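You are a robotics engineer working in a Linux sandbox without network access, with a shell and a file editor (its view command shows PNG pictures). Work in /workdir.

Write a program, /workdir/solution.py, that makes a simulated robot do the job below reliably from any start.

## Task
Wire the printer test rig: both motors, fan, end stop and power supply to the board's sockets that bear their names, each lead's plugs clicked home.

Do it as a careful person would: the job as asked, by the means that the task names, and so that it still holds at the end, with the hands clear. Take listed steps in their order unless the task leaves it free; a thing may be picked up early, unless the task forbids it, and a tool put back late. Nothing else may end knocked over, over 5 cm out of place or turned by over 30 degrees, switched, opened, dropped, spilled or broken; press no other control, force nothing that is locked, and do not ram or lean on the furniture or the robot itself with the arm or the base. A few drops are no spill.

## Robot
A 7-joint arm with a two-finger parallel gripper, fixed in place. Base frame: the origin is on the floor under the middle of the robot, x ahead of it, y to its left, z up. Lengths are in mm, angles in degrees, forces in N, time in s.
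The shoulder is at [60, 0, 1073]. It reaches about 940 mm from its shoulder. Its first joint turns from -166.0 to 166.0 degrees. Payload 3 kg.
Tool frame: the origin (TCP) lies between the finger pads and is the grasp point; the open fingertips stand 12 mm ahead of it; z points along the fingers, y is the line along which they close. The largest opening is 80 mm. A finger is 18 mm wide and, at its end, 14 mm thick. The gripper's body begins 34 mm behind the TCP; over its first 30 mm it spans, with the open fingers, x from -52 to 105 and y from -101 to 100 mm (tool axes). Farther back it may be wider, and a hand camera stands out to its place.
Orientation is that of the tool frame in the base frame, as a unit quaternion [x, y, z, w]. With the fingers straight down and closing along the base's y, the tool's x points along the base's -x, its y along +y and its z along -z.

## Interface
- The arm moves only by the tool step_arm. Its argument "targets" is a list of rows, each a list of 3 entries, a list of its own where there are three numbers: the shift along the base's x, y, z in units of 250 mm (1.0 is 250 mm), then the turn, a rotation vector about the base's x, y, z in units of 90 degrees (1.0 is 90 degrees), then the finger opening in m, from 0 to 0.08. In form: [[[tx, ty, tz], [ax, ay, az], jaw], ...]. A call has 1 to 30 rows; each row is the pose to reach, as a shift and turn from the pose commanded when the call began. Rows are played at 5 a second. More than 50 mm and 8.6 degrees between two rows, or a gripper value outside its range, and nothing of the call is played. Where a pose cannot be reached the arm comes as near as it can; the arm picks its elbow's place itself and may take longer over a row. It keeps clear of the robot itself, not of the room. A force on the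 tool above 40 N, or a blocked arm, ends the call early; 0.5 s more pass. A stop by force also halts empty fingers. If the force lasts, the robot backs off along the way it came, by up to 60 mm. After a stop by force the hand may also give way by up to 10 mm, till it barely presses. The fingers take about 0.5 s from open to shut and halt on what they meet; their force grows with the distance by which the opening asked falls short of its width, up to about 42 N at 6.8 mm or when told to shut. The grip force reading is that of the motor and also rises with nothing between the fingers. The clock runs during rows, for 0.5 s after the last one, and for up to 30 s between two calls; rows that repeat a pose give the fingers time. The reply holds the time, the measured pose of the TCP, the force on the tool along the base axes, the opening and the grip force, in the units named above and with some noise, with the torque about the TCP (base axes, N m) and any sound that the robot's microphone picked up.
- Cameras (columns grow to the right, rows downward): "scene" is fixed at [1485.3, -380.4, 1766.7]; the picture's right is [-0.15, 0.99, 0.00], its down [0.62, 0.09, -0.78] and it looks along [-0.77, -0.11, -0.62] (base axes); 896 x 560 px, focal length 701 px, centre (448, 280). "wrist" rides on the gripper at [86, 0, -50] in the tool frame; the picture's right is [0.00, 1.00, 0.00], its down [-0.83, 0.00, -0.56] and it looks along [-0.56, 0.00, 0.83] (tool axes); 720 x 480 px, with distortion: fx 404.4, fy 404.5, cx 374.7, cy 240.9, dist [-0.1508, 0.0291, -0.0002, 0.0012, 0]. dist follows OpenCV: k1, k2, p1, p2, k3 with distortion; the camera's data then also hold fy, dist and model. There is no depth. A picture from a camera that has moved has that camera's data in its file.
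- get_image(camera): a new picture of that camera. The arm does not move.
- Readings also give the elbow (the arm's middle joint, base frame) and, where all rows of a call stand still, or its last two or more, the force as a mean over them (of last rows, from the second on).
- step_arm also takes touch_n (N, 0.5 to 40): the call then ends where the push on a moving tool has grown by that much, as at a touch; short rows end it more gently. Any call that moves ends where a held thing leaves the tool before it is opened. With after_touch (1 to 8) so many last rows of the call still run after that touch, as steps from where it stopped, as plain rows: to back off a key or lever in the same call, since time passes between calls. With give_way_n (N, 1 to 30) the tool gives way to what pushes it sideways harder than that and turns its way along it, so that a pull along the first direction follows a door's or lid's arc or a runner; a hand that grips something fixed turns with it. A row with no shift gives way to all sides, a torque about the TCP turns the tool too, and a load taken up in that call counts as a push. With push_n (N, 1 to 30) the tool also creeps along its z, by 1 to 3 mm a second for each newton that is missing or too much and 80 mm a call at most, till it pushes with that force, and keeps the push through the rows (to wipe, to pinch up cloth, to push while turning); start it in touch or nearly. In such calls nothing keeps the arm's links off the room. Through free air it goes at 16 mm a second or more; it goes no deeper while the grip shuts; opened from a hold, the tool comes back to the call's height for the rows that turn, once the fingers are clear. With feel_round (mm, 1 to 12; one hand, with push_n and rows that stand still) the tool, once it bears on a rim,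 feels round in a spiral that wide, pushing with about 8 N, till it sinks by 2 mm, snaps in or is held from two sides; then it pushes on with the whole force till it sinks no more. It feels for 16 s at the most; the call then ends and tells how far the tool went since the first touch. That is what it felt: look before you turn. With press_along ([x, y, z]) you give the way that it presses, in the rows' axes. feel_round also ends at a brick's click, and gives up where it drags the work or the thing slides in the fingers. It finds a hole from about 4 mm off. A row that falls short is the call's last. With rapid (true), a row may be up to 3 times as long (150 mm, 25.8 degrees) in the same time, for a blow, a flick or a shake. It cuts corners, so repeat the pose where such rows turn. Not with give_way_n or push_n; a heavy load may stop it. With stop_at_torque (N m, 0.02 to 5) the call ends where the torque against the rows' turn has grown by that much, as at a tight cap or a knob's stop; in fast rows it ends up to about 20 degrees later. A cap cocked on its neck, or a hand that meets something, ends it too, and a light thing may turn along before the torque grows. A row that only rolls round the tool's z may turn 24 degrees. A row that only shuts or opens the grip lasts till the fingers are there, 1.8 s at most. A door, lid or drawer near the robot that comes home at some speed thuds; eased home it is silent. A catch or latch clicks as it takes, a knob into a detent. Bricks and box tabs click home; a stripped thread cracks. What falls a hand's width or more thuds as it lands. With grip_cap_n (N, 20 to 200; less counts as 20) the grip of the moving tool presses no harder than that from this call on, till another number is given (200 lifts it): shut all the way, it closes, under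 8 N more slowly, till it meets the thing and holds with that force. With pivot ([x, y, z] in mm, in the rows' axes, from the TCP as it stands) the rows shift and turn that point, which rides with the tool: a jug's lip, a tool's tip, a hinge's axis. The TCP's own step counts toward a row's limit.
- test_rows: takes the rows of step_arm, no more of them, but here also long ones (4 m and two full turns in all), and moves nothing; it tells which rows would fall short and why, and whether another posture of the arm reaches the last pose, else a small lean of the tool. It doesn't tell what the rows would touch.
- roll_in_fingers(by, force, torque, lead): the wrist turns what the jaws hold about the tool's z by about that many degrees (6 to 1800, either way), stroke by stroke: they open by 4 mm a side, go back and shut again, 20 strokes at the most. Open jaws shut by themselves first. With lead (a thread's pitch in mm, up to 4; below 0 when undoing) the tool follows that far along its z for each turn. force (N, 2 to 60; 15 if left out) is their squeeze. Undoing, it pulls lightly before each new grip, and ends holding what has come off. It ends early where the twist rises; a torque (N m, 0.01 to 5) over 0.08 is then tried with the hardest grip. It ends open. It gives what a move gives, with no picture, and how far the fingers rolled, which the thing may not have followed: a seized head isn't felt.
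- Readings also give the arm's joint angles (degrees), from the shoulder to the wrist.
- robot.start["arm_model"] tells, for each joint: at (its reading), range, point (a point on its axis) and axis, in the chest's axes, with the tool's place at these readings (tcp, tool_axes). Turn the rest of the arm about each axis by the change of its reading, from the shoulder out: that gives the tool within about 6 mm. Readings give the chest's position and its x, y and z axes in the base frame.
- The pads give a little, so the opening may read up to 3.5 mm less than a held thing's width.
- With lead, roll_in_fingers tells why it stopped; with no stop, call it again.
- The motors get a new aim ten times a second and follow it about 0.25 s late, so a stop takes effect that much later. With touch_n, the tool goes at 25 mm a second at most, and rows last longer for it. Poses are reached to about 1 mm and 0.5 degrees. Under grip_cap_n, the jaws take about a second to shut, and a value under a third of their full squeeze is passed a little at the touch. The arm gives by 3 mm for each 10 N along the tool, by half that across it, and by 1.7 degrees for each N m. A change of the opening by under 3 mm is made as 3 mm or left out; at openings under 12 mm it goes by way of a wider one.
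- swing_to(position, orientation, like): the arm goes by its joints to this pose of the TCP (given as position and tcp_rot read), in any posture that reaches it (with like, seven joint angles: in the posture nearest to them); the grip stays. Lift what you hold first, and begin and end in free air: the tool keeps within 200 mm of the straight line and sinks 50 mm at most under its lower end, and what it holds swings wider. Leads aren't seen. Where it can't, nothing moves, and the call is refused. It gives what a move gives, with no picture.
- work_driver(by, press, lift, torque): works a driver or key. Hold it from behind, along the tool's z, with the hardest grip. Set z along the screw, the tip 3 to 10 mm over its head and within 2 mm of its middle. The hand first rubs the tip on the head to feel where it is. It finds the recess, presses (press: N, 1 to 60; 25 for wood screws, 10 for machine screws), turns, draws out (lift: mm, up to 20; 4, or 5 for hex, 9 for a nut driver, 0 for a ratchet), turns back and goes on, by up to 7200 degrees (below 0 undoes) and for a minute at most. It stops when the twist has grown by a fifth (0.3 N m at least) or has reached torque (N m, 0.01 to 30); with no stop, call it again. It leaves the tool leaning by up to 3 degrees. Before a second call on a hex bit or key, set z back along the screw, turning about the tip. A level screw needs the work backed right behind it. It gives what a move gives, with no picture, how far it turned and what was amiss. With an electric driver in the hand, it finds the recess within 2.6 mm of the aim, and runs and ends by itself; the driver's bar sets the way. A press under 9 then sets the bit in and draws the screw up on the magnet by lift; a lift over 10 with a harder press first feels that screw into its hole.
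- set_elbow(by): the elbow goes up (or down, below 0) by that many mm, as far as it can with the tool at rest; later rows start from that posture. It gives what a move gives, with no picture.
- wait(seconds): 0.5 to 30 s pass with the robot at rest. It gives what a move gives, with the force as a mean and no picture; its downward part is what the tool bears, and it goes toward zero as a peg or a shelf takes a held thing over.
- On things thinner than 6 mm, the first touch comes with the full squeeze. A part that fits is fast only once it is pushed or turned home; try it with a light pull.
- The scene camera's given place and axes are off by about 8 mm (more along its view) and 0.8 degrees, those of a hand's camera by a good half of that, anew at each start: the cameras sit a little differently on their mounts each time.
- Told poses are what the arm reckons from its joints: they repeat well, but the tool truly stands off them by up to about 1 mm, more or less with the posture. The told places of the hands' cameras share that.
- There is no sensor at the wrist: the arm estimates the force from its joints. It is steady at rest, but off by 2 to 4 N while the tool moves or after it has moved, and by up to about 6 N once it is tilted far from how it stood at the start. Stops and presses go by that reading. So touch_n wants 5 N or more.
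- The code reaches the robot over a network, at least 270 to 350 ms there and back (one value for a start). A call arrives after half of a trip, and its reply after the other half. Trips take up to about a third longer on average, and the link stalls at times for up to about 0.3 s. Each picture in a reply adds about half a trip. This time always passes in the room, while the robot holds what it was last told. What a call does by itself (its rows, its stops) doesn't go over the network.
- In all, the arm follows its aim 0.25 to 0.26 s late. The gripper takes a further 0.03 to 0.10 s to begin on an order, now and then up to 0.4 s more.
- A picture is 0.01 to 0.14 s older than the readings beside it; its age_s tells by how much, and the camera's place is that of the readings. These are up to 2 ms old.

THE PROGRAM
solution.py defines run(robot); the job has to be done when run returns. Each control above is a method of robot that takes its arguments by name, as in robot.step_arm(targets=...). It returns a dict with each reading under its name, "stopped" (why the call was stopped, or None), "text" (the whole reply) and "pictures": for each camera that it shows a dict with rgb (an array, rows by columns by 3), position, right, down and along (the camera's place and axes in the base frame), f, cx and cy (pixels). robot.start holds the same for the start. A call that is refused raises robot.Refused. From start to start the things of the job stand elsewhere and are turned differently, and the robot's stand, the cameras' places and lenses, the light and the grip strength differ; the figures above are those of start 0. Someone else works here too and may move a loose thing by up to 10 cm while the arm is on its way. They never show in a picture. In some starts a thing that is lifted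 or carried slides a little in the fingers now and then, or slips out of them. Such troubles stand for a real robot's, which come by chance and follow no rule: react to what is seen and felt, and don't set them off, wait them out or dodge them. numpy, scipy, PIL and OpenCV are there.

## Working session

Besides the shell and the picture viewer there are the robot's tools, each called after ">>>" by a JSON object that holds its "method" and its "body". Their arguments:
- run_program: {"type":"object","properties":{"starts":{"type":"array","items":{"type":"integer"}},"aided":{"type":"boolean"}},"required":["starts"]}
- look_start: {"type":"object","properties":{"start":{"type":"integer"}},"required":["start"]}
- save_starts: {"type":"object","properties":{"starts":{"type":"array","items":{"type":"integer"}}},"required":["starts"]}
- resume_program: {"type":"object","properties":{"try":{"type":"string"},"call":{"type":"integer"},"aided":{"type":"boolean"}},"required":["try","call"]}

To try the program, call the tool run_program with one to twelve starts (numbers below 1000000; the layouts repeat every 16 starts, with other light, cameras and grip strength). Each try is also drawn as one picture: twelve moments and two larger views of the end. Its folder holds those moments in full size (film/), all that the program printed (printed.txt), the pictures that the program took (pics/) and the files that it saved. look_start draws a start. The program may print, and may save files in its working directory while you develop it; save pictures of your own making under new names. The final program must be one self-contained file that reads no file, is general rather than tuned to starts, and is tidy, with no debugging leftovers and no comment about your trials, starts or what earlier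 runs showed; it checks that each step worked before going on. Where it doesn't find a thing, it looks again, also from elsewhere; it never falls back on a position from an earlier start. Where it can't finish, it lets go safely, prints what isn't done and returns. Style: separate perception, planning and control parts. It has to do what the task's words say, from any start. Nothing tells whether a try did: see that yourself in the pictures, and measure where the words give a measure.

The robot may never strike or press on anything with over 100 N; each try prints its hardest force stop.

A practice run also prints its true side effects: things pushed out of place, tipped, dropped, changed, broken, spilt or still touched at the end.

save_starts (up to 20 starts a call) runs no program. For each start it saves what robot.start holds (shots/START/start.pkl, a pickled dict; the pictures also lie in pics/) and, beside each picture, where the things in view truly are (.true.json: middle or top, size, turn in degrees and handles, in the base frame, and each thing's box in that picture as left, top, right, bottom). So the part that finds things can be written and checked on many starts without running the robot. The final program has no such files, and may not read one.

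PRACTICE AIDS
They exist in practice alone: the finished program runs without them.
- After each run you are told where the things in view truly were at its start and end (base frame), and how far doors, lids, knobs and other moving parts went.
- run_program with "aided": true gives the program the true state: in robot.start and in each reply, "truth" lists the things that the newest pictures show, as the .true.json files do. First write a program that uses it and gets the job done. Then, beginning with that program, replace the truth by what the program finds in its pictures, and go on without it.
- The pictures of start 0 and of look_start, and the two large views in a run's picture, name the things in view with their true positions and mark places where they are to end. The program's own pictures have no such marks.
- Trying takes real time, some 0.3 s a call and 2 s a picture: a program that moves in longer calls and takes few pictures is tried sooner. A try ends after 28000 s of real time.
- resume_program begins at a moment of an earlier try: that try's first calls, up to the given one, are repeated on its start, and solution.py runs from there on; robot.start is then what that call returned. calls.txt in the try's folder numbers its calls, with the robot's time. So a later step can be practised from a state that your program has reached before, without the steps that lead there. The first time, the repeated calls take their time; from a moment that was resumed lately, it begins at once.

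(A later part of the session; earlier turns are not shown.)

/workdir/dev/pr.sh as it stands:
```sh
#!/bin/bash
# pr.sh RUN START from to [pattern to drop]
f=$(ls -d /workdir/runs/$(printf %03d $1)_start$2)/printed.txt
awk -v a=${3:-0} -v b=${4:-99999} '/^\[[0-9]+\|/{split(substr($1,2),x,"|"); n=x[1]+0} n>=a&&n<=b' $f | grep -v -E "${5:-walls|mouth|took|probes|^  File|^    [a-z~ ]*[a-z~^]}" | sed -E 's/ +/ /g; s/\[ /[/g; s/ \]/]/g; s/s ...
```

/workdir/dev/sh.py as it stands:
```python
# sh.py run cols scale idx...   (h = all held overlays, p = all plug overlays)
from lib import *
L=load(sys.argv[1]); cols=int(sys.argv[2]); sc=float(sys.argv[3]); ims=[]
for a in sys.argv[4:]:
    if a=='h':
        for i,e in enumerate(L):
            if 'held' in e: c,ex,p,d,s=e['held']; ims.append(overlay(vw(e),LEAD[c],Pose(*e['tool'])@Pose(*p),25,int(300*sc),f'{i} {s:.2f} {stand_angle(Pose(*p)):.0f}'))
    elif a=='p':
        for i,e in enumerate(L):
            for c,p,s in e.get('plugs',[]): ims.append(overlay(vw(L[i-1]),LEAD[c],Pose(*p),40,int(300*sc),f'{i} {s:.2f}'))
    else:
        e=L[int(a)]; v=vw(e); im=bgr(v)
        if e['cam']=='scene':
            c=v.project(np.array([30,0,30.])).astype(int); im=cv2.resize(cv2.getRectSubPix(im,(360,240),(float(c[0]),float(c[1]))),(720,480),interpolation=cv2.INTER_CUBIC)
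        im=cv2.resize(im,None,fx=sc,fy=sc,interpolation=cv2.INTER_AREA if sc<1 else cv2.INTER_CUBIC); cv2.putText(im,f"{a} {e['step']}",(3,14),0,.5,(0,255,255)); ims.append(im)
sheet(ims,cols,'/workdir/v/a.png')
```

```bash
cd /workdir; cat src/e_job.py
```

```text
# ======================================================================================================
# The job
# ======================================================================================================

class Setback(Exception):
    """A step didn't work; the job may go on with another try."""


class OutOfReach(Setback):
    """A plug can't be had where it lies."""


SEARCH = [(40, 300, 0), (40, -330, 0), (40, 0, 20), (40, -480, 0), (40, 450, 0), (140, 260, 0), (140, -300, 0)]
ABOVE_CORDS = 210                               # the fingertips pass over the wired leads from this height on
HANGING = np.array([48, 0, -205.0])             # where a lead's other plug hangs from a level hand with no yaw
# From where that plug would be level with the ground: the hand's way that tips it over on to its broad side.
TOPPLE = np.array([(0, 0, 50), (0, 0, 22), (-10, 0, 10), (-22, 0, -2), (-36, 0, -20), (-48, 0, -45)], float)
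LANE = 260                                      # how far at least from the rig's middle a lead is put down
SAFE_BENCH = (-460, 352)                        # from where to where along y that may be: the bench ends on the left
TURNS, TRIES = 4, 20                            # how often a lead is taken on, and how many tries it has each time
SEARCHES = 6                                    # after so many vain searches in a row a lead counts as lost
FIRM = 95                                       # mm2: with less of it between the pads, a plug is picked again
GRIP, EASY_GRIP, FULL_GRIP = 32, 20, 200        # N: carries a plug; lets a stiff one swivel; holds it against the catch
# Where the nose feels for a socket's mouth, off the aim: the camera is least sure along its line of sight.
PROBES = [(0, 0), (2, 0), (-2, 0), (4, 0), (-4, 0), (1, 1.6), (1, -1.6), (-1.5, 1.6), (-1.5, -1.6), (6, 0), (-6, 0)]
# The push (N) and the plug's tilt, try by try: the catch only takes a plug that is straight to a few degrees.
PUSHES = [(16, 0), (16, 4), (16, -4), (17, 8), (17, -8), (20, 0), (20, 5), (20, -5), (20, 12), (20, -12)]


class Job:
    def __init__(self, robot):
        self.arm = Arm(robot)
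        self.shoulder = np.add(robot.start['chest position'], robot.start['arm_model']['point'][1])
        self.plan = Planner(self.shoulder)
        self.tool_from_camera = camera_pose(robot.start['pictures']['wrist']).inv @ self.arm.pose
        self.mount, self.gains = Pose(), np.ones(3)
        self.lead = LEADS[0]                    # the lead that is being wired
        self.held = None                        # the pose of its plug in the tool frame
        self.places = {}                        # where a lead's loose plug was last seen or put
        self.lanes = {}                         # how far to the left a lead has its place on the bench
        self.search = list(SEARCH)              # where else to look, the last place that had a lead first
        self.layings = Counter()                # how often a lead has been taken out to be laid another way
        self.tangles = Counter()                # how often a lead has been caught on the hand
        self.searches = Counter()               # how many searches for a lead in a row have come to nothing
        self.missed = []                        # the grasps that have led to nothing
        self.blocked = []                       # the swings where something was in the way
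        self.loosened = set()                   # the sockets whose plugs may have been pulled off their catches
        self.pops = 0                           # the plugs that were heard coming out and are accounted for

    @property
    def tether(self):
        return self.plan.tether(self.lead)

    def points(self, opening=0.0):
        """The hand and the plug in it."""
        hand = hand_points(max(self.arm.width, opening))
        return hand if self.held is None else np.concatenate([hand, self.held(plug_points(self.lead))])

    # ---- moving

    def go(self, *waypoints, mm=45.0, **options):
        poses, last = [], self.arm.aim
        for pose in waypoints:
            if norm(pose.p - last.p) + norm(pose.R - last.R) > 0.01:
                poses += self.plan.between(last, pose, mm)
            last = pose
        return self.arm.follow(map(self.plan.drawn_in, poses), **options)

    def move(self, *waypoints, **options):
        if not self.go(*waypoints, **options):
            raise Setback(self.arm.hitch)

    def travel(self, goal, least=0.0, via=(), **options):
        """Goes there over whatever stands between, or by the waypoints given; no lower than least on the way."""
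        start, plan = self.arm.aim, self.plan
        points = self.points(options.get('jaw', 0))
        if not via and norm(goal.p - start.p) + norm(turn_vector(goal.R @ start.R.T)) < 50:
            self.move(*plan.way(start, goal, points, least), **options)
        else:
            way = [*via, goal] if via else plan.way(plan.level(start), plan.level(goal), points, least)
            self.move(*plan.levelled([start, *way]), goal, **options)

    def rise(self, height):
        """Goes straight up; a hand that turned low down would sweep its camera under the wired cords."""
        self.move(self.plan.eased(self.arm.aim + Z * max(0, height - self.arm.aim.p[2])), mm=30)

    def carry(self, goal):
        """Takes the held plug there; a cord that is fast is drawn out first, lest its slack catch on the turning hand."""
        start, tether, via = self.arm.aim, self.tether, []
        far = norm((goal.p - start.p)[:2]) > 50 or abs(winding(goal, tether) - winding(start, tether)) > 30
        if tether is not None and far:
            yaw = hand_angles(goal.R)[0]
            self.rise(125)
            via = [Pose(hand_turn(yaw), tether + turn(Z, yaw) @ [-50, 0, 145]), goal + Z * max(0, 125 - goal.p[2])]
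        self.travel(goal, via=via, mm=30)

    def carry_hanging(self, goal, spot, doubts=False):
        """Lifts the whole lead by the held plug, lays its other plug down at the spot and goes on to the goal.

        With doubts, it goes on only if that plug is seen to hang free.
        """
        self.rise(150)
        start, hanging = self.arm.aim, turn(Z, hand_angles(goal.R)[0]) @ HANGING
        low = Pose(goal.R, spot - hanging)
        height = ABOVE_CORDS - 30 if self.plan.plugged and start.p[1] * low.p[1] < 0 else 100
        up, over = (Pose(pose.R, [*pose.p[:2], height - HANGING[2]]) for pose in (start, low))
        self.travel(self.plan.level(over), via=[up], mm=35, rest=5)
        view, below = self.view(), self.arm.aim.p + hanging
        seen = find_hanging(view, self.lead, below)
        if seen is not None:
            # A bow fore or aft comes out of the cord as it goes slack; one to the side stays.
            sideways = goal.R[:, 1]
            low = low + sideways * np.clip(sideways @ (below - seen), -50, 50)
        elif doubts and view.shows(below, 30):
            self.tangles[self.lead] += 1
            raise Setback('its other plug does not hang free')
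        toppling = [low + shift for shift in TOPPLE]
        way = goal.p - toppling[-1].p
        arc = [toppling[-1] + way * [np.sin(a), np.sin(a), 1 - np.cos(a)] for a in np.linspace(0, np.pi / 2, 11)[1:-1]]
        self.travel(goal, via=toppling + arc, mm=25)
        self.places[self.lead] = spot

    def shed(self):
        """Wipes off on to the bench a lead that may have caught on the back of the hand."""
        arm, plan = self.arm, self.plan
        spot = np.array([10, LANE if arm.aim.p[1] > 0 else -320, 40])
        tipped = plan.tipped(spot)
        self.travel(plan.level(Pose(tipped.R, spot + Z * 40)), ABOVE_CORDS + 60, jaw=30)
        self.go(tipped, tipped + Y * -60, mm=20, touch_n=15)
        self.go(plan.eased(arm.aim + Z * 120), mm=30)

    def unwind(self):
        """The shoulder winds up over many moves; this sets it straight again, high above the rig."""
        arm, plan = self.arm, self.plan
        high = plan.level(Pose(DOWN, [-40, np.clip(arm.aim.p[1], -200, 200), 330]))
        joints, bearing = arm.reply['joint angles'], plan.posture(arm.aim).azimuth + heading(arm.frame.R[:, 0])
        if abs(joints[0] - bearing) > 65 or abs(joints[2]) > 75:
            self.travel(high, ABOVE_CORDS)
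            arm.change_posture(plan.plain_joints(high) + np.eye(7)[0] * heading(arm.frame.R[:, 0]))

    # ---- looking

    def view(self):
        arm = self.arm
        view = View(arm.picture(), arm.frame, self.mount, self.gains)
        view.add_hand(arm.frame.inv @ view.told @ self.tool_from_camera, arm.width)
        return view

    def look(self, target, distance=260, yaw=0):
        """Three views of a place, side by side."""
        self.unwind()
        middle = self.plan.view(target, distance, yaw)
        side = middle.R[:, 1] * 75 * (np.sign(middle.R[:, 1] @ (self.arm.aim.p - middle.p)) or 1)
        poses = [self.plan.eased(pose) for pose in (middle + side, middle, middle + -side)]
        self.travel(poses[0], ABOVE_CORDS, jaw=80)
        views = [self.view()]
        for pose in poses[1:]:
            self.go(pose)
            views.append(self.view())
        return views

    def work_in(self, frame):
        self.arm.work_in(frame)
        self.plan.shoulder = frame.inv(self.shoulder)

    def find_rig(self):
        arm = self.arm
        lookouts = [Pose(hand_turn(yaw), turn(Z, yaw) @ [reach, 0, BENCH_HEIGHT + 370])
                    for reach in (520, 420) for yaw in (0, -35, 35, -70, 70)]
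        for least, lookout in [(2.7, None)] + list(itertools.product((2.7, 1.8), lookouts)):
            if lookout:
                self.go(lookout)
            spotted = spot_rig(arm.picture() if lookout else arm.robot.start['pictures']['wrist'], least)
            if not spotted:
                continue
            self.work_in(rig_pose(*spotted[0]))
            pictures = []
            for yaw, lean, y in ((-55, 0, -20), (0, -22, 0), (55, 0, 20), (0, 15, 50), (0, 15, -50)):
                self.go(self.plan.view((35, y, 30), 270, yaw, lean), jaw=80, rest=1)
                pictures.append(arm.picture())
            survey = survey_rig(pictures, *spotted)
            if survey:
                frame, self.mount, self.gains = survey
                self.work_in(frame)
                return
            self.work_in(Pose())
        raise Setback('the rig was not found')

    def find_loose(self):
        """The views that show loose plugs of the lead, and those plugs."""
        tether = self.tether
        known = [self.places[self.lead]] if self.lead in self.places else []
        around = self.search if tether is None else [tether * [1, 1, 0] + [30, y, 0] for y in (0, 130, -130)]
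        for place in known + around:
            if tether is not None and norm((place - tether)[:2]) > CORD_LENGTH:
                continue
            views = self.look(place, yaw=(0, 50, -50)[self.searches[self.lead] % 3])
            plugs = find_plugs(views, self.lead, self.plan.plugged)
            if plugs:
                self.search.sort(key=lambda other: other is not place)
                self.places[self.lead] = plugs[0](PLUG_MIDDLE)
                self.lanes.setdefault(self.lead, np.mean([plug.p[1] for plug in plugs]))
                self.searches[self.lead] = 0
                return views, plugs
        self.searches[self.lead] += 1
        raise OutOfReach('no loose plug was found')

    def measure(self, doubt, *others):
        """Looks how the plug sits between the pads: as expected, as one of the others or, failing that, anyhow."""
        arm = self.arm
        if not arm.grips:
            raise Setback('the plug is not in the hand')
        view = self.view()
        seen = find_held(view, self.lead, self.held, arm.width, doubt)
        rivals = [find_held(view, self.lead, other, arm.width, doubt) for other in others]
        if stand_angle(self.held) < 45 and max(sighting.score for sighting in [seen] + rivals) < 0.48:
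            guesses = [slipped(self.held, 0, 0, 0, angle - stand_angle(self.held)) for angle in (10, 50, 90)]
            rivals += [find_held(view, self.lead, guess, arm.width, (4, 16)) for guess in guesses]
        self.held = max([seen] + [rival for rival in rivals if rival.score > seen.score + 0.12], key=lambda s: s.score).pose
        return view

    # ---- taking and leaving a plug

    def pick(self, socket):
        """Picks a loose plug of the lead for that socket."""
        plan, lead = self.plan, self.lead
        views, plugs = self.find_loose()
        options = []
        for plug in plugs:
            mates = [other for other in plugs if other is not plug]
            grasp = plan.grasp(plug, mates, leads_near(views, plug), socket, self.missed)
            free, under = free_strand(views, lead, plug) if self.tether is None else (0, None)
            risk = HOPELESS if plan.under_cord(plug(PLUG_MIDDLE)) and self.layings[lead] < 3 else 0
            # Held by the plug that lay nearer to the rig, a lead hangs without a sideways bow.
            if grasp and (self.tether is None or grasp.cost + risk < HOPELESS):
                options.append((grasp.cost + risk + abs(plug.p[1]) / 8 - free / 4, grasp, plug, under))
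        if not options:
            raise OutOfReach('no plug can be gripped where it lies')
        _, grasp, plug, under = min(options, key=lambda option: option[0])
        self.travel(grasp.pose + grasp.approach * -APPROACH, self.arm.aim.p[2], jaw=50)
        seen = refine_plug(views + [self.view()], lead, plug, [other(PLUG_MIDDLE) for other in plugs])
        found_before = any(norm(pose.p - grasp.pose.p) < 12 for pose in self.missed)
        self.missed.append(grasp.pose)
        if seen.score >= 0.5:
            grasp = plan.grasp_with(seen.pose, grasp.pose.R, grasp.width, grasp.opening) or grasp
        elif not found_before:
            raise Setback('the plug is no longer seen where it lay')
        self.move(grasp.pose + grasp.approach * -20, mm=15, jaw=grasp.opening)
        self.take(grasp.pose, grasp.width, grasp.held)
        self.move(self.arm.aim + Z * 30, mm=15)
        self.measure((2, 4))
        if pad_patch(self.held)[1] < min(FIRM, pad_patch(grasp.held)[1] - 30):
            self.go(grasp.pose, mm=5, touch_n=8)
            self.release(8)
            raise Setback('the plug has slid in the fingers')
        if pad_patch(grasp.held)[1] < SHALLOW:
            raise Setback('the plug is held by an edge only')
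        if self.tangles[lead] and self.tether is None:
            # With the plug's tail down, a loop of its own cord slides off.
            self.move(plan.eased(self.arm.aim + Z * 120), plan.tipped([*self.arm.aim.p[:2], 290]), mm=20, rest=5)
        elif under is not None:
            # Lifted right there, the cord is steep and the other lead slides off it.
            self.move(*(plan.level(Pose(self.arm.aim.R, under + Z * z)) for z in (100, 290)), mm=15)

    def draw_clear(self):
        """Draws a plug of the loose lead into the open, pressed under the fingertips; tells whether there was a way."""
< truncated lines 269-389 >
...  cord = min((np.array([x, beside, 0]) for x in (140, 110, 80)),
                       key=lambda place: max(0.0, plan.strain(plan.level(Pose(DOWN, place - HANGING + Z * 100)))))
        else:
            spot = np.array(PARKING[lead.board if lead.board in plan.plugged else lead.device][0], float)
        pose = plan.lay_down(self.points(24), self.held, spot, cord)
        if self.tether is None and norm((spot - arm.aim.p)[:2]) > 90:
            self.carry_hanging(pose + Z * 30, cord)
        self.carry(pose + Z * 30)
        self.go(pose, mm=5, touch_n=8)
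        self.places[lead] = spot
        if self.tether is None:
            self.release(80, rise=25)
            self.shake_off()
        else:
            self.release(16)

    def shake_off(self):
        """Rocks the open hand, so that a cord slides off the ledge behind a pad; more widely while a plug hangs on."""
        arm, plan, start = self.arm, self.plan, self.arm.aim
        for rock, ahead, height in ((25, 0, 80), (48, 35, 100), (-55, 35, 105)):
            low = [start.p[0] + ahead, start.p[1], max(start.p[2], height)]
            for roll in (0, rock, -rock, 0):
                pose = plan.eased(Pose(hand_turn(hand_angles(start.R)[0], 0, roll), low))
                self.go(pose + Z * max(0.0, 12 - plan.clearance(pose(hand_points(80)))), jaw=80, rest=abs(rock) // 20)
            self.go(plan.level(Pose(start.R, low) + Z * 58))
            side = rides(self.view(), self.lead)
            if not side:
                return
            # Once the bench bears the plug, the finger can slip out from under its cord.
            self.go(plan.level(Pose(start.R, [*low[:2], 30])), mm=20, touch_n=10)
            self.go(arm.aim + arm.aim.R[:, 1] * 30 * side, mm=10, touch_n=10)
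            self.go(plan.eased(arm.aim + Z * 100), mm=20)

    def let_go(self):
        """Frees the hand after a setback."""
        arm = self.arm
        if self.held is not None and (arm.grips or arm.pinches):
            if arm.pinches:
                self.held = self.held + self.held.R[:, 2] * 18
            try:
                self.go(self.plan.eased(arm.aim + Z * 15), mm=8)
                self.put_down()
                return
            except Setback as setback:
                print(f'{self.lead.name}: while putting it down, {setback}')
        if (arm.grips or arm.pinches) and arm.aim.p[2] > 110:
            self.go(self.plan.level(Pose(arm.aim.R, [*arm.aim.p[:2], 20])), mm=10, touch_n=8)
        self.release(8, 45)

    # ---- standing a plug up and plugging it in

    def stand_up(self, socket, margin):
        """Turns the plug between the pads till it points nearly along the fingers."""
        arm, plan = self.arm, self.plan
        # A motor's lead is taken on to the rig, lest its cord sweep over the leads that lie beside that.
        on_rig = 'MOTOR' in socket and self.tether is None
        near = np.array(SOCKETS[self.lead.device].top) if on_rig else arm.aim.p
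        flatter = slipped(self.held, 0, 0, 0, np.clip(90 - stand_angle(self.held), -12, 0))
        swings = (plan.swing(self.lead, held, socket, near, margin, self.blocked) for held in (self.held, flatter))
        swing = next(filter(None, swings), None)
        if not swing:
            raise Setback('the plug can not be stood up as it is held')
        start = swing.pose(0) + Y * 3
        if self.tether is None and (norm((start.p - arm.aim.p)[:2]) > 220 or arm.aim.p[2] > ABOVE_CORDS):
            self.carry_hanging(start + Z * 20, np.array(ON_SUPPLY if on_rig else (80, np.sign(start.p[1]) * 250, 0)))
        self.carry(start + Z * 20)
        if not self.go(start, mm=5, touch_n=8) and norm(arm.pose.p - start.p) > 2:
            self.blocked.append(swing)
            self.move(start + Z * 25, mm=10)
            self.measure((2.5, 10))
            return
        self.blocked.clear()
        step, give, grip = 0, 3.0, GRIP
        for _ in range(swing.last // 2 + 5):
            grip = EASY_GRIP if give > 8.5 else grip
            self.move(swing.pose(step, 3) + Y * -give, mm=4, rest=1, grip_cap_n=grip)
            step, give = max(step, swing.step_at(arm.pose)), max(0.0, arm.pose.p[1] - arm.aim.p[1])
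            if step == swing.last or give > 15:
                break
        clear = Pose(arm.aim.R, arm.pose.p) + Y * 5
        self.move(clear, clear + Z * 20, mm=10, grip_cap_n=GRIP)
        before, self.held = self.held, swing.plugs[step]
        self.measure((1.5, 6), before)

    def home(self, socket):
        """The hand's pose with the held plug home in the socket; where room is short, with the plug a little aslant."""
        tip = self.held(Z * NOSE_LENGTH)
        for R in (turn(Y, aslant) for aslant in (0, -4, 4, -8, 8, -12, 12)):
            homes = self.plan.insertions(Pose(R, tip - R @ tip) @ self.held, socket, self.tether)
            if homes:
                return homes[0]
        raise Setback('the plug can not go in as it is held')

    def insert(self, socket, sweep=0):
        """Takes the held plug to the socket and pushes it in; tells whether it clicked home."""
        arm = self.arm
        self.carry(self.home(socket) + Z * 20)
        arm.follow([], rest=2, grip_cap_n=FULL_GRIP)
        mouth = find_mouth(self.measure((1, 4)), socket, Pose(), 3)
        if not (self.plan.insertions(self.held, socket) or self.plan.stands(self.held, socket)):
            return False
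        home = self.home(socket)
        sideways = home.R[:, 1]
        if mouth is not None:
            home = home + sideways * (sideways @ (mouth - SOCKETS[socket].top))
        if sweep:
            self.sweep(home, X * sweep)
        home = self.feel_mouth(home)
        if home and self.push(home):
            self.plan.plugged.add(socket)
            self.missed.clear()
            self.release()
            return True
        self.move(Pose(arm.aim.R, arm.pose.p) + Z * 20, mm=5)
        self.measure((2.5, 10))
        if self.held(PLUG_MIDDLE)[2] < 3.5:
            raise Setback('the plug has slid back between the pads')
        return False

    def sweep(self, home, way):
        """Draws the nose that way close over the socket, which pushes off a cord that lies there."""
        poses = [home + way * along + Z * up for along, up in ((-22, 30), (-22, 9.5), (22, 9.5), (0, 9.5))]
        if min(self.plan.clearance(pose(self.points())) for pose in poses) > 0.5 and max(map(self.plan.strain, poses)) < 1:
            self.move(*poses, mm=6)

    def feel_mouth(self, home, nearer=4):
        """Sets the nose down lightly here and there; gives the home pose over the place where it sinks in.

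        If it touches nothing, the plug is taken to be that much nearer to the camera than it seemed.
        """
        arm = self.arm
        shifts = np.array(PROBES) @ [np.cross(home.R[:, 1], Z), home.R[:, 1]]
        heights = []
        for shift in shifts:
            self.set_down(home + shift)
            heights.append(arm.pose.p[2] - home.p[2])
            if heights[-1] < 3.6:
                break
            sunk = np.array(heights) < min(max(heights) - 0.6, min(heights) + 0.6)
            if len(heights) > 2 and sunk.any():
                return home + shifts[:len(sunk)][sunk].mean(0)
        sight = self.held(PLUG_MIDDLE) - CAMERA_AT
        slip = -nearer * sight / norm(sight)
        home = home + home.R @ -slip
        if not nearer or max(heights) > 5 or self.plan.clearance(home(HAND_BODY)) < 1 - BODY_MARGIN:
            return None
        self.held = self.held + slip
        return self.feel_mouth(home, 0)

    def set_down(self, home):
        """Brings the nose down on the socket, too lightly for the plug to slip."""
        clear = home + Z * 9.5
        self.move(Pose(home.R, [*self.arm.aim.p[:2], clear.p[2]]), clear, home + Z * 3, mm=3.3, rest=2)

    def push(self, home):
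        """Pushes the held plug against the catch and rocks it about its tip; tells whether it clicked home."""
        arm = self.arm
        snaps = arm.sounds['snap']
        self.set_down(home)
        tip = (arm.aim @ self.held)(Z * NOSE_LENGTH)
        sink, room = 0.0, min(1.5, self.plan.clearance(home(HAND_BODY)))
        for force, tilt in PUSHES[:1] + PUSHES:
            R = turn(home.R[:, 1], tilt)
            rocked = Pose(R, tip - R @ tip)
            if tilt and self.plan.clearance((rocked @ home)(HAND_BODY)) < room:
                continue
            for _ in range(2):
                sink += np.clip((force - arm.force[2]) / 3.8, -1, 3)
                self.go(rocked @ (home + Z * 3) + Z * -sink, mm=1.5, rest=2)
                if arm.sounds['snap'] > snaps or arm.hitch or arm.force[2] > force - 1.5:
                    break
            if arm.sounds['snap'] > snaps:
                self.go(arm.aim + Z * -np.clip((12 - arm.force[2]) / 3.8, 0, 2), mm=1.5, rest=1)
                return True
            if arm.hitch or arm.force[2] > force + 9 or (arm.pose @ self.held)(Z * NOSE_LENGTH)[2] < tip[2] - 3.5:
                break
        return False

    # ---- the whole job

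    def open_ends(self, lead):
        return [name for name in (lead.board, lead.device) if name not in self.plan.plugged - self.loosened]

    def connect(self, anew):
        """Brings one more plug of the lead home; anew, it first takes up the whole lead, even out of its socket."""
        lead, plan = self.lead, self.plan
        taken = {lead.board, lead.device} & plan.plugged
        loosened = taken & self.loosened
        if loosened or (taken and not anew):
            socket, parking = min(loosened or self.open_ends(lead)), None
        else:
            self.layings[lead] += len(taken)
            layings = plan.layings(lead)
            socket, parking = layings[self.layings[lead] % len(layings)]
        if loosened or (taken and anew):
            self.unplug(min(loosened or taken), plan.plug_angle(socket))
        else:
            if anew and not self.draw_clear():
                self.lay_out(self.pinch_cord())
            self.pick(socket)
        if not plan.takes(socket, held_across(self.held)):
            raise Setback('the plug can not go in as it is held')
        for sweep in (0, 1, -1):
            for margin in (2.2, 3.0, 4.0):
                if not plan.stands(self.held, socket):
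                    self.stand_up(socket, margin)
            if parking is not None:
                self.carry_hanging(self.home(socket) + Z * 20, parking, doubts=self.tangles[lead] < 2)
                parking = None
            if self.insert(socket, sweep):
                return
        raise Setback('the plug did not click home')

    def wire(self, lead):
        """Goes on till both plugs are home; where one fails and fails, the lead is laid anew."""
        self.lead, failures = lead, 0
        for _ in range(TRIES):
            if not self.open_ends(lead) or self.searches[lead] >= SEARCHES:
                return
            anew = failures >= 3
            try:
                self.connect(anew)
                failures, doubt = 0, False
            except Setback as setback:
                print(f'{lead.name}: {setback}')
                failures = 0 if anew else failures + (3 if isinstance(setback, OutOfReach) else 1)
                doubt = anew and self.tether is not None
                self.let_go()
            if doubt or self.arm.sounds['pop'] > self.pops:
                self.check()

    def set_aside(self, lead):
        """Takes a lead that is still loose over to the left of the rig."""
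        self.lead, self.lanes[lead] = lead, LANE
        for _ in range(3):
            if self.tether is not None or self.places.get(lead, -Y)[1] > 0:
                return
            try:
                self.pick(lead.board)
                self.put_down()
            except Setback as setback:
                print(f'{lead.name}: {setback}')
                self.let_go()

    def feels_plug(self, socket):
        """Whether the fingers find a plug in that socket; None where they can't get to it."""
        try:
            self.grip_seated(socket)
            found = True
        except Setback:
            found = False if self.arm.width < 9 else None
        self.release()
        return found

    def check(self):
        """Looks which plugs are still in their sockets, and feels for those that are in doubt."""
        plan, popped = self.plan, self.arm.sounds['pop'] > self.pops
        if popped:
            self.shed()
        self.pops = self.arm.sounds['pop']
        views, pulled = self.look((35, 0, 30), 290), []
        ends = [(lead, socket) for lead in LEADS for socket in (lead.board, lead.device) if socket in plan.plugged]
        for lead, socket in ends:
            state = socket_state(views, lead, socket)
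            if state == 'filled' or (state == 'hidden' and not popped):
                continue
            felt = self.feels_plug(socket)
            if felt is False or (felt is None and state == 'empty'):
                print(f'{lead.name}: it has come out of {socket}')
                self.vacate(socket)
                self.places[lead] = np.array(SOCKETS[socket].top)
                pulled.append(lead)
        if popped and ends:
            # A pull on a cord acts on both its plugs; one that stays in its socket may still be off its catch.
            pulled = pulled or [max(ends, key=lambda end: askew(views, *end))[0]]
            self.loosened |= {socket for lead, socket in ends if lead in pulled} & plan.plugged

    def wire_all(self):
        """Wires the first lead that is not in, again and again, till a check of the whole rig finds nothing amiss."""
        self.find_rig()
        turns, checked = Counter(), False
        while turns[None] < 2 * TURNS:
            lead = next((lead for lead in LEADS if self.open_ends(lead) and turns[lead] < TURNS), None)
            if checked and not lead:
                break
            turns[lead] += 1
            try:
                if lead and lead.device == 'END STOP':
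                    # The power lead lies where this one needs room.
                    self.set_aside(LEADS[-1])
                if lead:
                    self.wire(lead)
                else:
                    self.check()
                checked = not lead
            except Exception as trouble:        # whatever it is, the hand lets go and the next turn begins
                print(f'A turn was cut short: {trouble}')
                self.let_go()
        self.go(self.plan.level(Pose(self.arm.aim.R, [*self.arm.aim.p[:2], ABOVE_CORDS + 60])))


def run(robot):
    job = Job(robot)
    try:
        job.wire_all()
    except Setback as trouble:
        print(f'Stopped: {trouble}')
        job.let_go()
    undone = [f'{lead.name} at {socket}' for lead in LEADS for socket in job.open_ends(lead)]
    print('Not done: ' + ', '.join(undone) if undone else 'All ten plugs have clicked home.')
```

```bash
cd /workdir; dev/pr.sh 82 477 205 330 | cut -c1-170 | head -120
```

```text
[217|397] pick red board FAN
 #43 plug [128. -157. 66.] dir -153 dip -31 roll 3 sc 0.80 err [40.2 -360.4 61.3] 41
 grasp [37. -30. 0.] [132.8 -154. 70.] open 32 w 16.0 cost 4.1 others 0
fan lead: the plug is no longer seen where it lay
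[229|418] pick red board FAN
 #47 none; truth [array([89.8, 248.4, 4.7]), array([87.8, 203.4, 4.7])]
 #50 plug [128. -156.7 66.1] dir -151 dip -30 roll 7 sc 0.80 err [40.2 -360.1 61.4] 42
 grasp [19.2 -20. 0.] [132.3 -154.7 70.5] open 31 w 16.0 cost 4.8 others 0
fan lead: the fingers did not close squarely on the plug
[250|454] pick red board FAN
 #54 none; truth [array([89.8, 248.4, 4.7]), array([87.8, 203.4, 4.7])]
 #57 plug [134.7 -151.9 62.3] dir -132 dip -20 roll 14 sc 0.79 err [47. -355.3 57.6] 52
 grasp [47.7 -10. 8.] [138. -149.6 67.4] open 30 w 16.0 cost 5.0 others 27
fan lead: the fingers did not close squarely on the plug
[271|488] draw_clear red 
 #61 none; truth [array([89.8, 248.4, 4.7]), array([87.8, 203.4, 4.7])]
[277|495] pinch_cord red 
 #67 none; truth [array([89.8, 248.4, 4.7]), array([87.8, 203.4, 4.7])]
 pinch 0 11147 None
fan lead: the cord can not be pinched where it lies
[291|516] pick red board FAN
 #70 none; truth [array([89.8, 248.4, 4.7]), array([87.8, 203.4, 4.7])]
 #73 plug [134.6 -151.7 62.6] dir -132 dip -21 roll 14 sc 0.79 err [46.8 -355.2 57.9] 53
 grasp [58.3 -30. 8.] [138.8 -147.5 66.9] open 32 w 16.0 cost 4.8 others 0
fan lead: the fingers did not close squarely on the plug
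[312|553] pick red board FAN
 #77 none; truth [array([89.8, 248.4, 4.7]), array([87.8, 203.4, 4.7])]
 #80 plug [133.6 -152.7 62.6] dir -130 dip -28 roll 24 sc 0.80 err [45.9 -356.1 57.9] 56
 grasp [60. -30. 8.] [137.7 -148.4 66.6] open 35 w 16.0 cost 10.8 others 0
fan lead: the fingers did not close squarely on the plug
```

```bash
cd /workdir; dev/pr.sh 82 477 150 230 | cut -c1-170 | head -60; dev/pr.sh 82 477 395 560 | cut -c1-150 | head -70; cd dev; python3 sh.py 082.477 3 0.6 38 43 44 47 50 57
```

```text
[164|304] pick blue board X MOTOR
 #35 plug [89.4 139.7 48.2] dir 140 dip 0 roll 25 sc 0.92 err [1.8 -0.4 -0.5] 0
 grasp [-40.2 -0. -8.] [92.6 138.8 57.7] open 28 w 16.0 cost 6.3 others 80
 #37 held [2.9 9.8] 90 sc 0.30 w 16 exp [2.9 9.8] 90 true [4.7 9.6] [90, 90]
[177|322] stand_up blue board X MOTOR
 wall ([63.0, -94.0, 24.0], 42, 6.0, 20)
 swing 2/4/7/28 3/6/11/29 4/9/15/28 7/7/11/22 13/3/5/22 16/2/4/22 19/1/3/22 20/1/3/22
 #38 held [-7.6 16.1] 27 sc 0.74@27 0.30@90 w 15 exp [-5.5 11.4] 11 true [-7.6 15.6] [23, 11]
[191|348] stand_up blue board X MOTOR
 wall ([63.0, -94.0, 24.0], 25, 6.0, 4)
 swing 2/3/6/41 4/3/6/41
 #39 held [-9.4 14.4] 9 sc 0.57@9 0.55@9 w 15 exp [-10.3 15.6] 11 true [-10.1 14.9] [27, 7]
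[197|358] insert blue board X MOTOR
 #40 held [-9.8 15.] 11 sc 0.65 w 15 exp [-9.4 14.4] 9 true [-8.6 14.6] [13, 7]
 push 6.1/9 5.5/12 5.5/13 5.4/15 3.9/13 3.6/15 3.7/11 0.8/9 0.7/9 True grip 40.8
[217|397] pick red board FAN
 #43 plug [128. -157. 66.] dir -153 dip -31 roll 3 sc 0.80 err [40.2 -360.4 61.3] 41
 grasp [37. -30. 0.] [132.8 -154. 70.] open 32 w 16.0 cost 4.1 others 0
fan lead: the plug is no longer seen where it lay
[229|418] pick red board FAN
 #47 none; truth [array([89.8, 248.4, 4.7]), array([87.8, 203.4, 4.7])]
 #50 plug [128. -156.7 66.1] dir -151 dip -30 roll 7 sc 0.80 err [40.2 -360.1 61.4] 42
 grasp [19.2 -20. 0.] [132.3 -154.7 70.5] open 31 w 16.0 cost 4.8 others 0
fan lead: the fingers did not close squarely on the plug
[395|691] pick red board FAN
 #107 none; truth [array([89.8, 248.4, 4.7]), array([87.8, 203.4, 4.7])]
 #110 plug [127.5 -155.5 66.9] dir -143 dip -24 roll 11 sc 0.77 err [39.7 -359. 62.2] 44
 grasp [36.8 -20. 16.] [132.4 -154.1 71.3] open 30 w 16.0 cost 6.8 others 0
 [408] [153. -153.5 110.8] F [-1.7 0.3 0.6] w 50.0 0.0 SHORT 
fan lead: a pose is out of reach
[412|721] pick red board FAN
 #113 none; truth [array([89.8, 248.4, 4.7]), array([87.8, 203.4, 4.7])]
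 #116 plug [128.9 -156.1 66.7] dir -150 dip -20 roll 32 sc 0.77 err [41.2 -359.5 62.] 36
 grasp [39.8 -10. -24.] [130.5 -152.1 71.4] open 30 w 16.0 cost 7.1 others 0
fan lead: the fingers did not close squarely on the plug
[433|756] draw_clear red 
 #120 none; truth [array([89.8, 248.4, 4.7]), array([87.8, 203.4, 4.7])]
[439|763] pinch_cord red 
 #126 none; truth [array([89.8, 248.4, 4.7]), array([87.8, 203.4, 4.7])]
 pinch 0 11746 None
fan lead: the cord can not be pinched where it lies
[453|788] pick red board FAN
 #129 none; truth [array([89.8, 248.4, 4.7]), array([87.8, 203.4, 4.7])]
 #132 plug [128.1 -156.8 66.2] dir -152 dip -30 roll 6 sc 0.79 err [40.4 -360.2 61.5] 40
 grasp [7.6 -30. -16.] [133.2 -153.4 70.] open 35 w 16.0 cost 8.5 others 0
fan lead: the fingers did not close squarely on the plug
[474|824] pick red board FAN
 #136 none; truth [array([89.8, 248.4, 4.7]), array([87.8, 203.4, 4.7])]
 #139 plug [131.9 -154. 63.8] dir -148 dip -17 roll 33 sc 0.69 err [44.1 -357.4 59.1] 37
 grasp [52.1 -20. -8.] [134.9 -150.3 68.8] open 37 w 16.0 cost 7.8 others 0
fan lead: the fingers did not close squarely on the plug
[495|860] pick red board FAN
 #143 none; truth [array([89.8, 248.4, 4.7]), array([87.8, 203.4, 4.7])]
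 #146 plug [129.5 -155.1 64.8] dir -149 dip -18 roll 32 sc 0.70 err [41.8 -358.5 60.1] 37
 grasp [51.3 -30. -24.] [131.8 -149.8 68.8] open 35 w 16.0 cost 8.1 others 0
fan lead: the fingers did not close squarely on the plug
[516|895] draw_clear red 
 #150 none; truth [array([89.8, 248.4, 4.7]), array([87.8, 203.4, 4.7])]
[522|904] pinch_cord red 
 #156 none; truth [array([89.8, 248.4, 4.7]), array([87.8, 203.4, 4.7])]
 pinch 0 11595 None
fan lead: the cord can not be pinched where it lies
[536|926] pick red board FAN
 #159 none; truth [array([89.8, 248.4, 4.7]), array([87.8, 203.4, 4.7])]
 #162 plug [131.6 -154.3 63.5] dir -149 dip -19 roll 33 sc 0.66 err [43.9 -357.7 58.8] 37
 grasp [10.9 -10. -24.] [134.6 -150.2 68.2] open 36 w 16.0 cost 8.9 others 0
fan lead: the fingers did not close squarely on the plug
[557|962] pick red board FAN
 #166 none; truth [array([89.8, 248.4, 4.7]), array([87.8, 203.4, 4.7])]
 #169 plug [130.2 -154.7 64.5] dir -148 dip -18 roll 33 sc 0.69 err [42.5 -358.1 59.8] 37
 grasp [41.8 -10. -24.] [131.7 -150.7 69.2] open 31 w 16.0 cost 11.0 others 0
fan lead: the fingers did not close squarely on the plug
```

View /workdir/v/a.png

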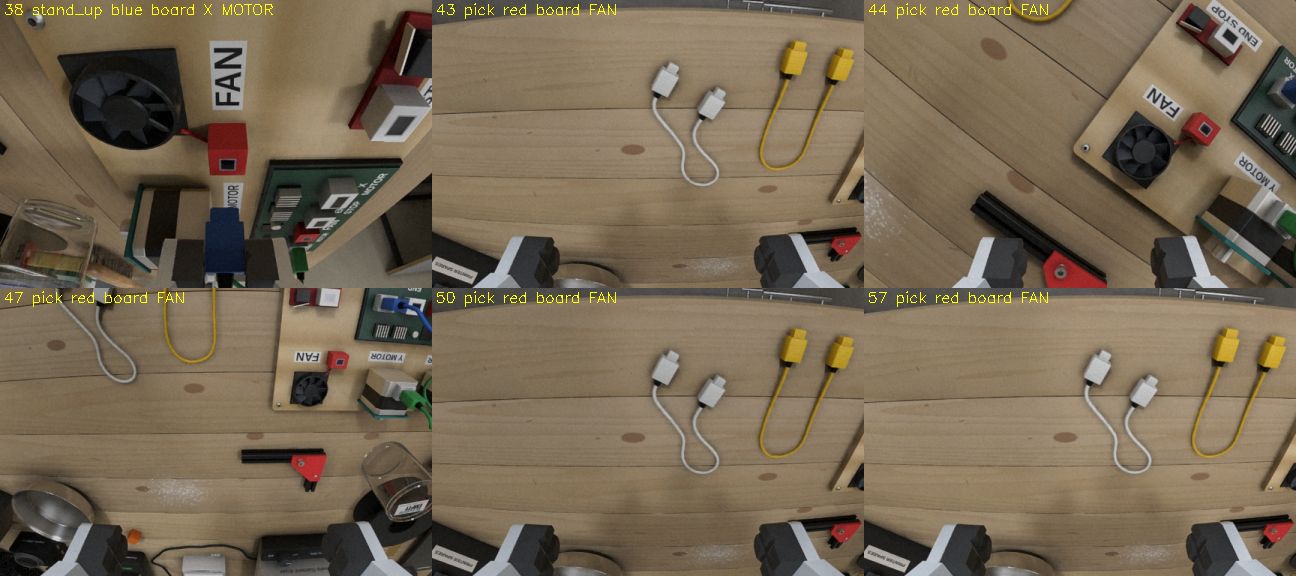

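```bash
cd /workdir; cat src/b2_plugs.py
```

```text
# ---- loose plugs

Sighting = namedtuple('Sighting', 'pose score')

LOOKALIKES = {colour: [PARTS[n] for n, s in SOCKETS.items() if s.colour == colour] for colour in ('red', 'yellow', 'white')}
LOOKALIKES['red'] += [PARTS['switch board']]
LOOKALIKES['white'] += [PARTS[n] for n in ('supply', 'left motor', 'right motor', 'heat sinks')] + LABELS
LOOKALIKES['green'] = [PARTS['board']] + [PARTS[n] + [[39, -2, 0], [2, 2, 2]] for n in ('left motor', 'right motor')]
LOOKALIKES['blue'] = []


def first_hit(origin, rays, blocks):
    """How far each ray goes till it meets one of the boxes."""
    hit = np.full(len(rays), np.inf)
    for block in blocks:
        t = (block[:, None] - origin) / np.where(rays == 0, 1e-9, rays)
        near, far = t.min(0).max(1), t.max(0).min(1)
        hit = np.minimum(hit, np.where((near < far) & (near > 0), near, np.inf))
    return hit


def ends_on_lookalike(origin, rays, colour):
    """Which rays end on a part of the rig that has a lead's colour."""
    alike = first_hit(origin, rays, [block + [[-1], [1]] for block in LOOKALIKES[colour]])
    return np.isfinite(alike) & (alike <= first_hit(origin, rays, PARTS.values()))


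def halves(pixels):
    """The middles of a patch's two halves, for two plugs that lie side by side."""
    spread = pixels - pixels.mean(0)
    side = spread @ np.linalg.eigh(spread.T @ spread)[1][:, 1] > 0
    return [pixels[side].mean(0), pixels[~side].mean(0)]


def blobs(view, colour, height=20, blocks=(), least=50, most=1800):
    """Rays to the patches of that colour, outside the blocks, that have a plug's area at that height; cords are too thin."""
    def scale(pixel):
        ray = view.rays([pixel])[0]
        return view.scale(view.pose.p + ray * (view.pose.p[2] - height) / max(0.4, -ray[2]))

    disc = cv2.getStructuringElement(cv2.MORPH_ELLIPSE, (int(3.3 * scale(view.centre)) * 2 + 1,) * 2)
    mask = cv2.morphologyEx(np.uint8(view.colour(colour) * view.free > 0.5), cv2.MORPH_CLOSE, np.ones((3, 3), np.uint8))
    for block in blocks:
        if view.shows(corners(block), -150).all():
            cv2.fillConvexPoly(mask, cv2.convexHull(np.int32(view.project(corners(block)))), 0)
    count, labels = cv2.connectedComponents(cv2.morphologyEx(mask, cv2.MORPH_OPEN, disc))
    middles = []
    for label in range(1, count):
        pixels = np.argwhere(labels == label)[:, ::-1]
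        area = len(pixels) / scale(pixels.mean(0)) ** 2
        if least < area < most:
            middles.append(pixels.mean(0))
        if 600 < area < most:
            middles += halves(pixels)
    return view.rays(middles) if middles else np.zeros((0, 3))


def plug_places(views, colour):
    """Places above the bench where two views agree on a plug-sized patch of that colour."""
    rays = [np.r_[blobs(view, colour), blobs(view, colour, blocks=LOOKALIKES[colour])] for view in views]
    found = []
    for i, j in itertools.combinations(range(len(views)), 2):
        a, b = views[i].pose.p, views[j].pose.p
        for u, v in itertools.product(rays[i], rays[j]):
            s, t = np.linalg.lstsq(np.c_[u, -v], b - a, rcond=None)[0]
            place, gap = (a + s * u + b + t * v) / 2, norm(a + s * u - b - t * v)
            inside = any(box_distance(place, block) < 2.5 for block in LOOKALIKES[colour] + [PARTS['board']])
            if gap < 5 and min(s, t) > 60 and not inside and any(box_distance(place, block) < 0 for block in WORK_AREA):
                found.append((gap - norm(a - b) / 50, place))
    places = []
    for _, place in sorted(found, key=lambda f: f[0]):
        if all(norm(place - other) > 8 for other in places) and colour_fill(views, colour, place) > 0.6:
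            places.append(place)
    return places


def outline_distance(pixels, points):
    """About how far each pixel lies outside the convex outline of the points."""
    hull = points[cv2.convexHull(np.float32(points), returnPoints=False)[:, 0]]
    edges = np.roll(hull, -1, 0) - hull
    normals = edges[:, ::-1] * [1, -1] / (norm(edges, axis=1, keepdims=True) + 1e-9)
    return (normals @ pixels.T - (hull * normals).sum(1)[:, None]).max(0)


class PlugModel:
    """A plug as it shows, in convex pieces with rounded edges: body, nose, black strain relief and the cord's beginning."""

    def __init__(self, lead):
        square = np.array([[1, 1], [1, -1], [-1, -1], [-1, 1]] * 2)
        ring = np.array([(turn(Z, angle) @ X)[:2] for angle in range(0, 360, 45)])
        w, t = np.array(lead.nose) * [0.46, 0.5] + [0.16, 0.1]
        pieces = [[(square * [7.5, 5.0], -0.5), (square * [7.5, 5.0], -19.4)],
                  [(square[:4] * [w, t], -2), (square[:4] * [w, t], 5.95), (square * [w - 0.95, t - 0.95], 6.9)],
                  [(ring * 3.56, -19.7), (ring * 2.48, -25.7)],
                  [(square * 0.8, -26.6), (square * 0.8, -32)]]
        self.cores = np.array([[(x, y, z) for outline, z in piece for x, y in outline] for piece in pieces])
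        self.radii = np.array([0.35, 0.0, 0.0, 0.9])
        self.colour = lead.colour


class Patch:
    """The part of a view round a place, short of the places beside it, for comparing with a plug's outline."""

    def __init__(self, view, place, model, mm, beside):
        self.view, self.model, self.scale = view, model, view.scale(place)
        self.soft = max(1.2, mm * self.scale)
        steps = np.arange(-27, 27.1, mm) * self.scale
        pixels = np.stack(np.meshgrid(steps, steps), -1).reshape(-1, 2)
        middle = view.project(place)
        self.pixels = pixels[norm(pixels, axis=1) < 27.1 * self.scale] + middle
        rays, origin = view.rays(self.pixels), view.pose.p
        usable = first_hit(origin, rays, PARTS.values()) > norm(place - origin) - 6
        usable &= ~ends_on_lookalike(origin, rays, model.colour)
        for other in map(view.project, beside):
            if norm(other - middle) > 15 * self.scale:
                usable &= norm(self.pixels - other, axis=1) > norm(self.pixels - middle, axis=1)
        self.weight = view.read(view.free, self.pixels) * usable
        self.colour, self.black = (view.read(view.colour(name), self.pixels) for name in (model.colour, 'black'))

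    def draw(self, pose, grow=0.0):
        """Where the lead's colour and the black should show."""
        outlines = self.view.project(pose(self.model.cores))
        body, nose, relief, cord = (ramp(outline_distance(self.pixels, points) - (r + grow) * self.scale, self.soft, -self.soft)
                                    for points, r in zip(outlines, self.model.radii))
        solid = np.maximum(body, nose)
        if pose.R[:, 2] @ (pose.p - self.view.pose.p) > 0:
            return np.maximum(solid * (1 - relief), cord), relief * (1 - cord)
        return np.maximum(solid, cord * (1 - relief)), relief * (1 - solid)

    def misses(self, pose):
        colour, black = self.draw(pose)
        return np.r_[(colour - self.colour) * self.weight, 0.7 * black * (1 - self.black) * self.weight]

    def agreement(self, pose):
        """The share of the plug that is in sight, and how well its outline fits there (1 at best)."""
        inner, wide = self.draw(pose, -0.5)[0], sum(self.draw(pose, 3.0))
        ring = np.clip(wide - sum(self.draw(pose, 0.7)), 0, 1) * self.weight
        seen = inner * self.weight
        return seen.sum() / (inner.sum() + 1), seen @ self.colour / (seen.sum() + 1) - ring @ self.colour / (ring.sum() + 1)


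def plug_turns():
    """A coarse spread of the ways that a plug can be turned."""
    for dip, count in ((-30, 12), (0, 18), (25, 16), (50, 12), (75, 6)):
        for yaw, roll in itertools.product(np.arange(count) * 360 / count, (90, 45, 0, -45)):
            yield turn(Z, yaw) @ turn(Y, 90 + dip) @ turn(Z, roll)


PLUG_TURNS = list(plug_turns())


def settle(patches, pose, rounds):
    """The pose near that one whose outline fits the patches best, and what is left of the misfit."""
    middle = pose(PLUG_MIDDLE)

    def moved(six):
        R = turn(six[3:], 5) @ pose.R
        return Pose(R, middle + six[:3] - R @ PLUG_MIDDLE)

    def misses(six):
        trial = moved(six)
        sunk = min(0.0, trial(corners(PLUG_BODY))[:, 2].min() + 0.5)
        return np.concatenate([patch.misses(trial) for patch in patches] + [[sunk], six * 0.03])

    six, miss = np.zeros(6), misses(np.zeros(6))
    for _ in range(rounds):
        slope = np.array([(misses(six + step) - miss) / 0.15 for step in np.eye(6) * 0.15])
        step = np.linalg.solve(slope @ slope.T + 0.3 * np.eye(6), -slope @ miss)
        tries = [(misses(six + step * k), six + step * k) for k in (2.0, 1.0, 0.4)]
        better, there = min(tries, key=lambda t: t[0] @ t[0])
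        if better @ better > miss @ miss - 0.02:
            break
        miss, six = better, there
    return moved(six), miss @ miss


def refine_plug(views, lead, pose, beside):
    """A plug's pose from the views that show it, starting at that pose."""
    model, middle = PlugModel(lead), pose(PLUG_MIDDLE)
    patches = [Patch(view, middle, model, 0.6, beside) for view in views if view.shows(middle)]
    pose, _ = settle(patches, pose, 8)
    fits = [fit for share, fit in (patch.agreement(pose) for patch in patches) if share > 0.5]
    return Sighting(pose, (np.mean(fits) + min(fits)) / 2 if len(fits) > 1 else 0.0)


def fit_plug(views, lead, place, beside):
    """The plug at about that place, whichever way it is turned."""
    model = PlugModel(lead)
    patches = [Patch(view, place, model, 1.3, beside) for view in views if view.shows(place)]
    poses = [Pose(R, place - R @ (PLUG_MIDDLE + Z)) for R in PLUG_TURNS]
    costs = [sum(norm(patch.misses(pose)) ** 2 for patch in patches) for pose in poses]
    starts = []
    for k in np.argsort(costs):
        if all(norm(poses[k].R[:, 2] - s.R[:, 2]) > 0.6 or abs(poses[k].R[:, 0] @ s.R[:, 0]) < 0.8 for s in starts):
            starts.append(poses[k])
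            if len(starts) == 6:
                break
    best = min((settle(patches, start, 8) for start in starts), key=lambda fit: fit[1])
    R = turn(Z, 180) @ best[0].R
    pose, _ = min(best, settle(patches, Pose(R, best[0](PLUG_MIDDLE) - R @ PLUG_MIDDLE), 8), key=lambda fit: fit[1])
    return refine_plug(views, lead, pose, beside)


def find_plugs(views, lead, taken=()):
    """The loose plugs of that lead that the views show; those in the sockets named are left out."""
    known, places = [seated(name)([0, 0, z]) for name in taken for z in (-10, -18)], plug_places(views, lead.colour)[:10]
    sightings, found = [], []
    for place in places:
        if all(norm(place - other) > 14 for other in known + [s.pose(PLUG_MIDDLE) for s in sightings if s.score > 0.8]):
            sightings.append(fit_plug(views, lead, place, places))
    for sighting in sorted(sightings, key=lambda s: -s.score):
        middle = sighting.pose(PLUG_MIDDLE)
        new = all(norm(middle - other) > 12 for other in known)
        if new and sighting.score > 0.66 and box_distance(middle, PARTS['board']) > 3.5:
            found.append(sighting.pose)
            known.append(middle)
    return found[:2]


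def colour_fill(views, colour, place):
    """How much of that colour the views show round a place."""
    ball = place + corners(box(-2.5, 2.5, -2.5, 2.5, -2.5, 2.5))
    return np.mean([view.sample(view.colour(colour), ball).mean() for view in views
                    if view.sample(view.free, place[None])[0] > 0.5] or [0])


def find_hanging(view, lead, expected):
    """Where the plug hangs that is expected at about that place and height, or None; one that hangs short looks too big."""
    rays = blobs(view, lead.colour, expected[2], most=460)
    places = view.pose.p + rays * (expected[2] - view.pose.p[2]) / rays[:, 2:]
    near = [place for place in places if norm(place - expected) < 100]
    return min(near, key=lambda place: norm(place - expected), default=None)


def rides(view, lead):
    """On which side of the hand (1 or -1 along its y) a plug hangs, as it looks too big to be on the bench; else 0."""
    rays = blobs(view, lead.colour, 6, LOOKALIKES[lead.colour], least=800, most=6000)
    return np.copysign(1, rays[0] @ view.tool.R[:, 1]) if len(rays) else 0


def lead_points(views, lead, block):
    """The points in a block that the views, or all but one in six of them, show in the lead's colour."""
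    points = np.stack(np.meshgrid(*(np.arange(lo, hi, 2.0) for lo, hi in block.T)), -1).reshape(-1, 3)
    spare = np.full(len(points), len(views) // 6)
    for view in views:
        spare -= view.sample(cv2.dilate(view.colour(lead.colour), np.ones((2, 2))) * view.free, points) < 0.6
        points, spare = points[spare >= 0], spare[spare >= 0]
    for view in views:
        spare -= ends_on_lookalike(view.pose.p, points - view.pose.p, lead.colour)
    return points[(spare >= 0) & np.all([box_distance(points, part) > 1 for part in PARTS.values()], 0)]


def leads_near(views, plug):
    """Points of cords and other plugs round a plug."""
    middle = plug(PLUG_MIDDLE)
    views = [view for view in views if view.sample(view.free, middle[None])[0] > 0.5]
    block = box(-40, 40, -40, 40, max(2 - middle[2], -14), 12) + middle
    points = np.concatenate([lead_points(views, lead, block) for lead in LEADS])
    points = points[box_distance(plug.inv(points), box(-8, 8, -5.5, 5.5, -34, 7)) > 3.5]
    for view in views:
        own = view.project(plug(corners(box(-8, 8, -5.5, 5.5, -20, 7))))
        points = points[outline_distance(view.project(points), own) > view.scale(middle)]
    return points


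def free_strand(views, lead, plug):
    """How far the cord of a plug on the bench runs till it goes under another lead, and where; or 0 and None."""
    step, tail = 0.7, plug([0, 0, -33])
    view = min(views, key=lambda view: norm(view.project(plug([0, 0, -70])) - view.centre))
    x, y = np.meshgrid(*[np.arange(-150, 150, step)] * 2)
    points = np.stack([x + tail[0], y + tail[1], np.full_like(x, 2.5)], -1)
    shown = {other: view.sample(view.colour(other.colour) * view.free, points) > 0.5 for other in LEADS}
    own, others = shown.pop(lead), np.any(list(shown.values()), 0)

    def gap(mask):
        return cv2.distanceTransform(np.uint8(~mask), cv2.DIST_L2, 3) * step

    _, labels, stats, _ = cv2.connectedComponentsWithStats(np.uint8(own))
    thick = np.isin(labels, labels[gap(~own) > 4])
    cord = own & ~thick & (stats[labels, cv2.CC_STAT_AREA] * step ** 2 > 25)
    strand = cord & (labels == labels.flat[np.argmin(np.where(cord, np.hypot(x, y), np.inf))])
    under = strand & (gap(others) < 2.5) & (gap(cord & ~strand) < 14) & (gap(thick) > 12)
    return (strand.sum() * step ** 2 / CORD_THICKNESS, points[under].mean(0)) if under.any() else (0.0, None)


def cord_stretches(points):
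    """The middles and directions of the thin, straight stretches among a lead's points."""
    found = []
    for point in points[np.unique(np.round(points / 6), axis=0, return_index=True)[1]]:
        near = points[norm(points - point, axis=1) < 11]
        if len(near) > 8:
            spread, axes = np.linalg.eigh(np.cov(near.T))
            if spread[1] < 2.4 ** 2 and spread[2] > 4.2 ** 2:
                found.append((near.mean(0), axes[:, 2]))
    return found


def socket_state(views, lead, socket):
    """What the views show of a socket: 'filled' with a plug of the lead, 'empty', or 'hidden'."""
    body = seated(socket)(skin(box(-5, 5, -3, 3, -17, -6), 3))
    views = [view for view in views if view.shows(body).all() and view.sample(view.free, body).min() > 0.5]
    if sum(find_mouth(view, socket, Pose(), 2) is not None for view in views) > 1:
        return 'empty'
    fills = [view.sample(view.colour(lead.colour), body).mean() for view in views]
    return 'filled' if len(views) > 1 and np.median(fills) > 0.45 else 'hidden'


def askew(views, lead, socket):
    """How far the back of the plug in that socket stands off the socket's axis."""
    plug = refine_plug(views, lead, seated(socket), []).pose
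    return norm((plug(Z * PLUG_BODY[0, 2]) - SOCKETS[socket].top)[:2])
```

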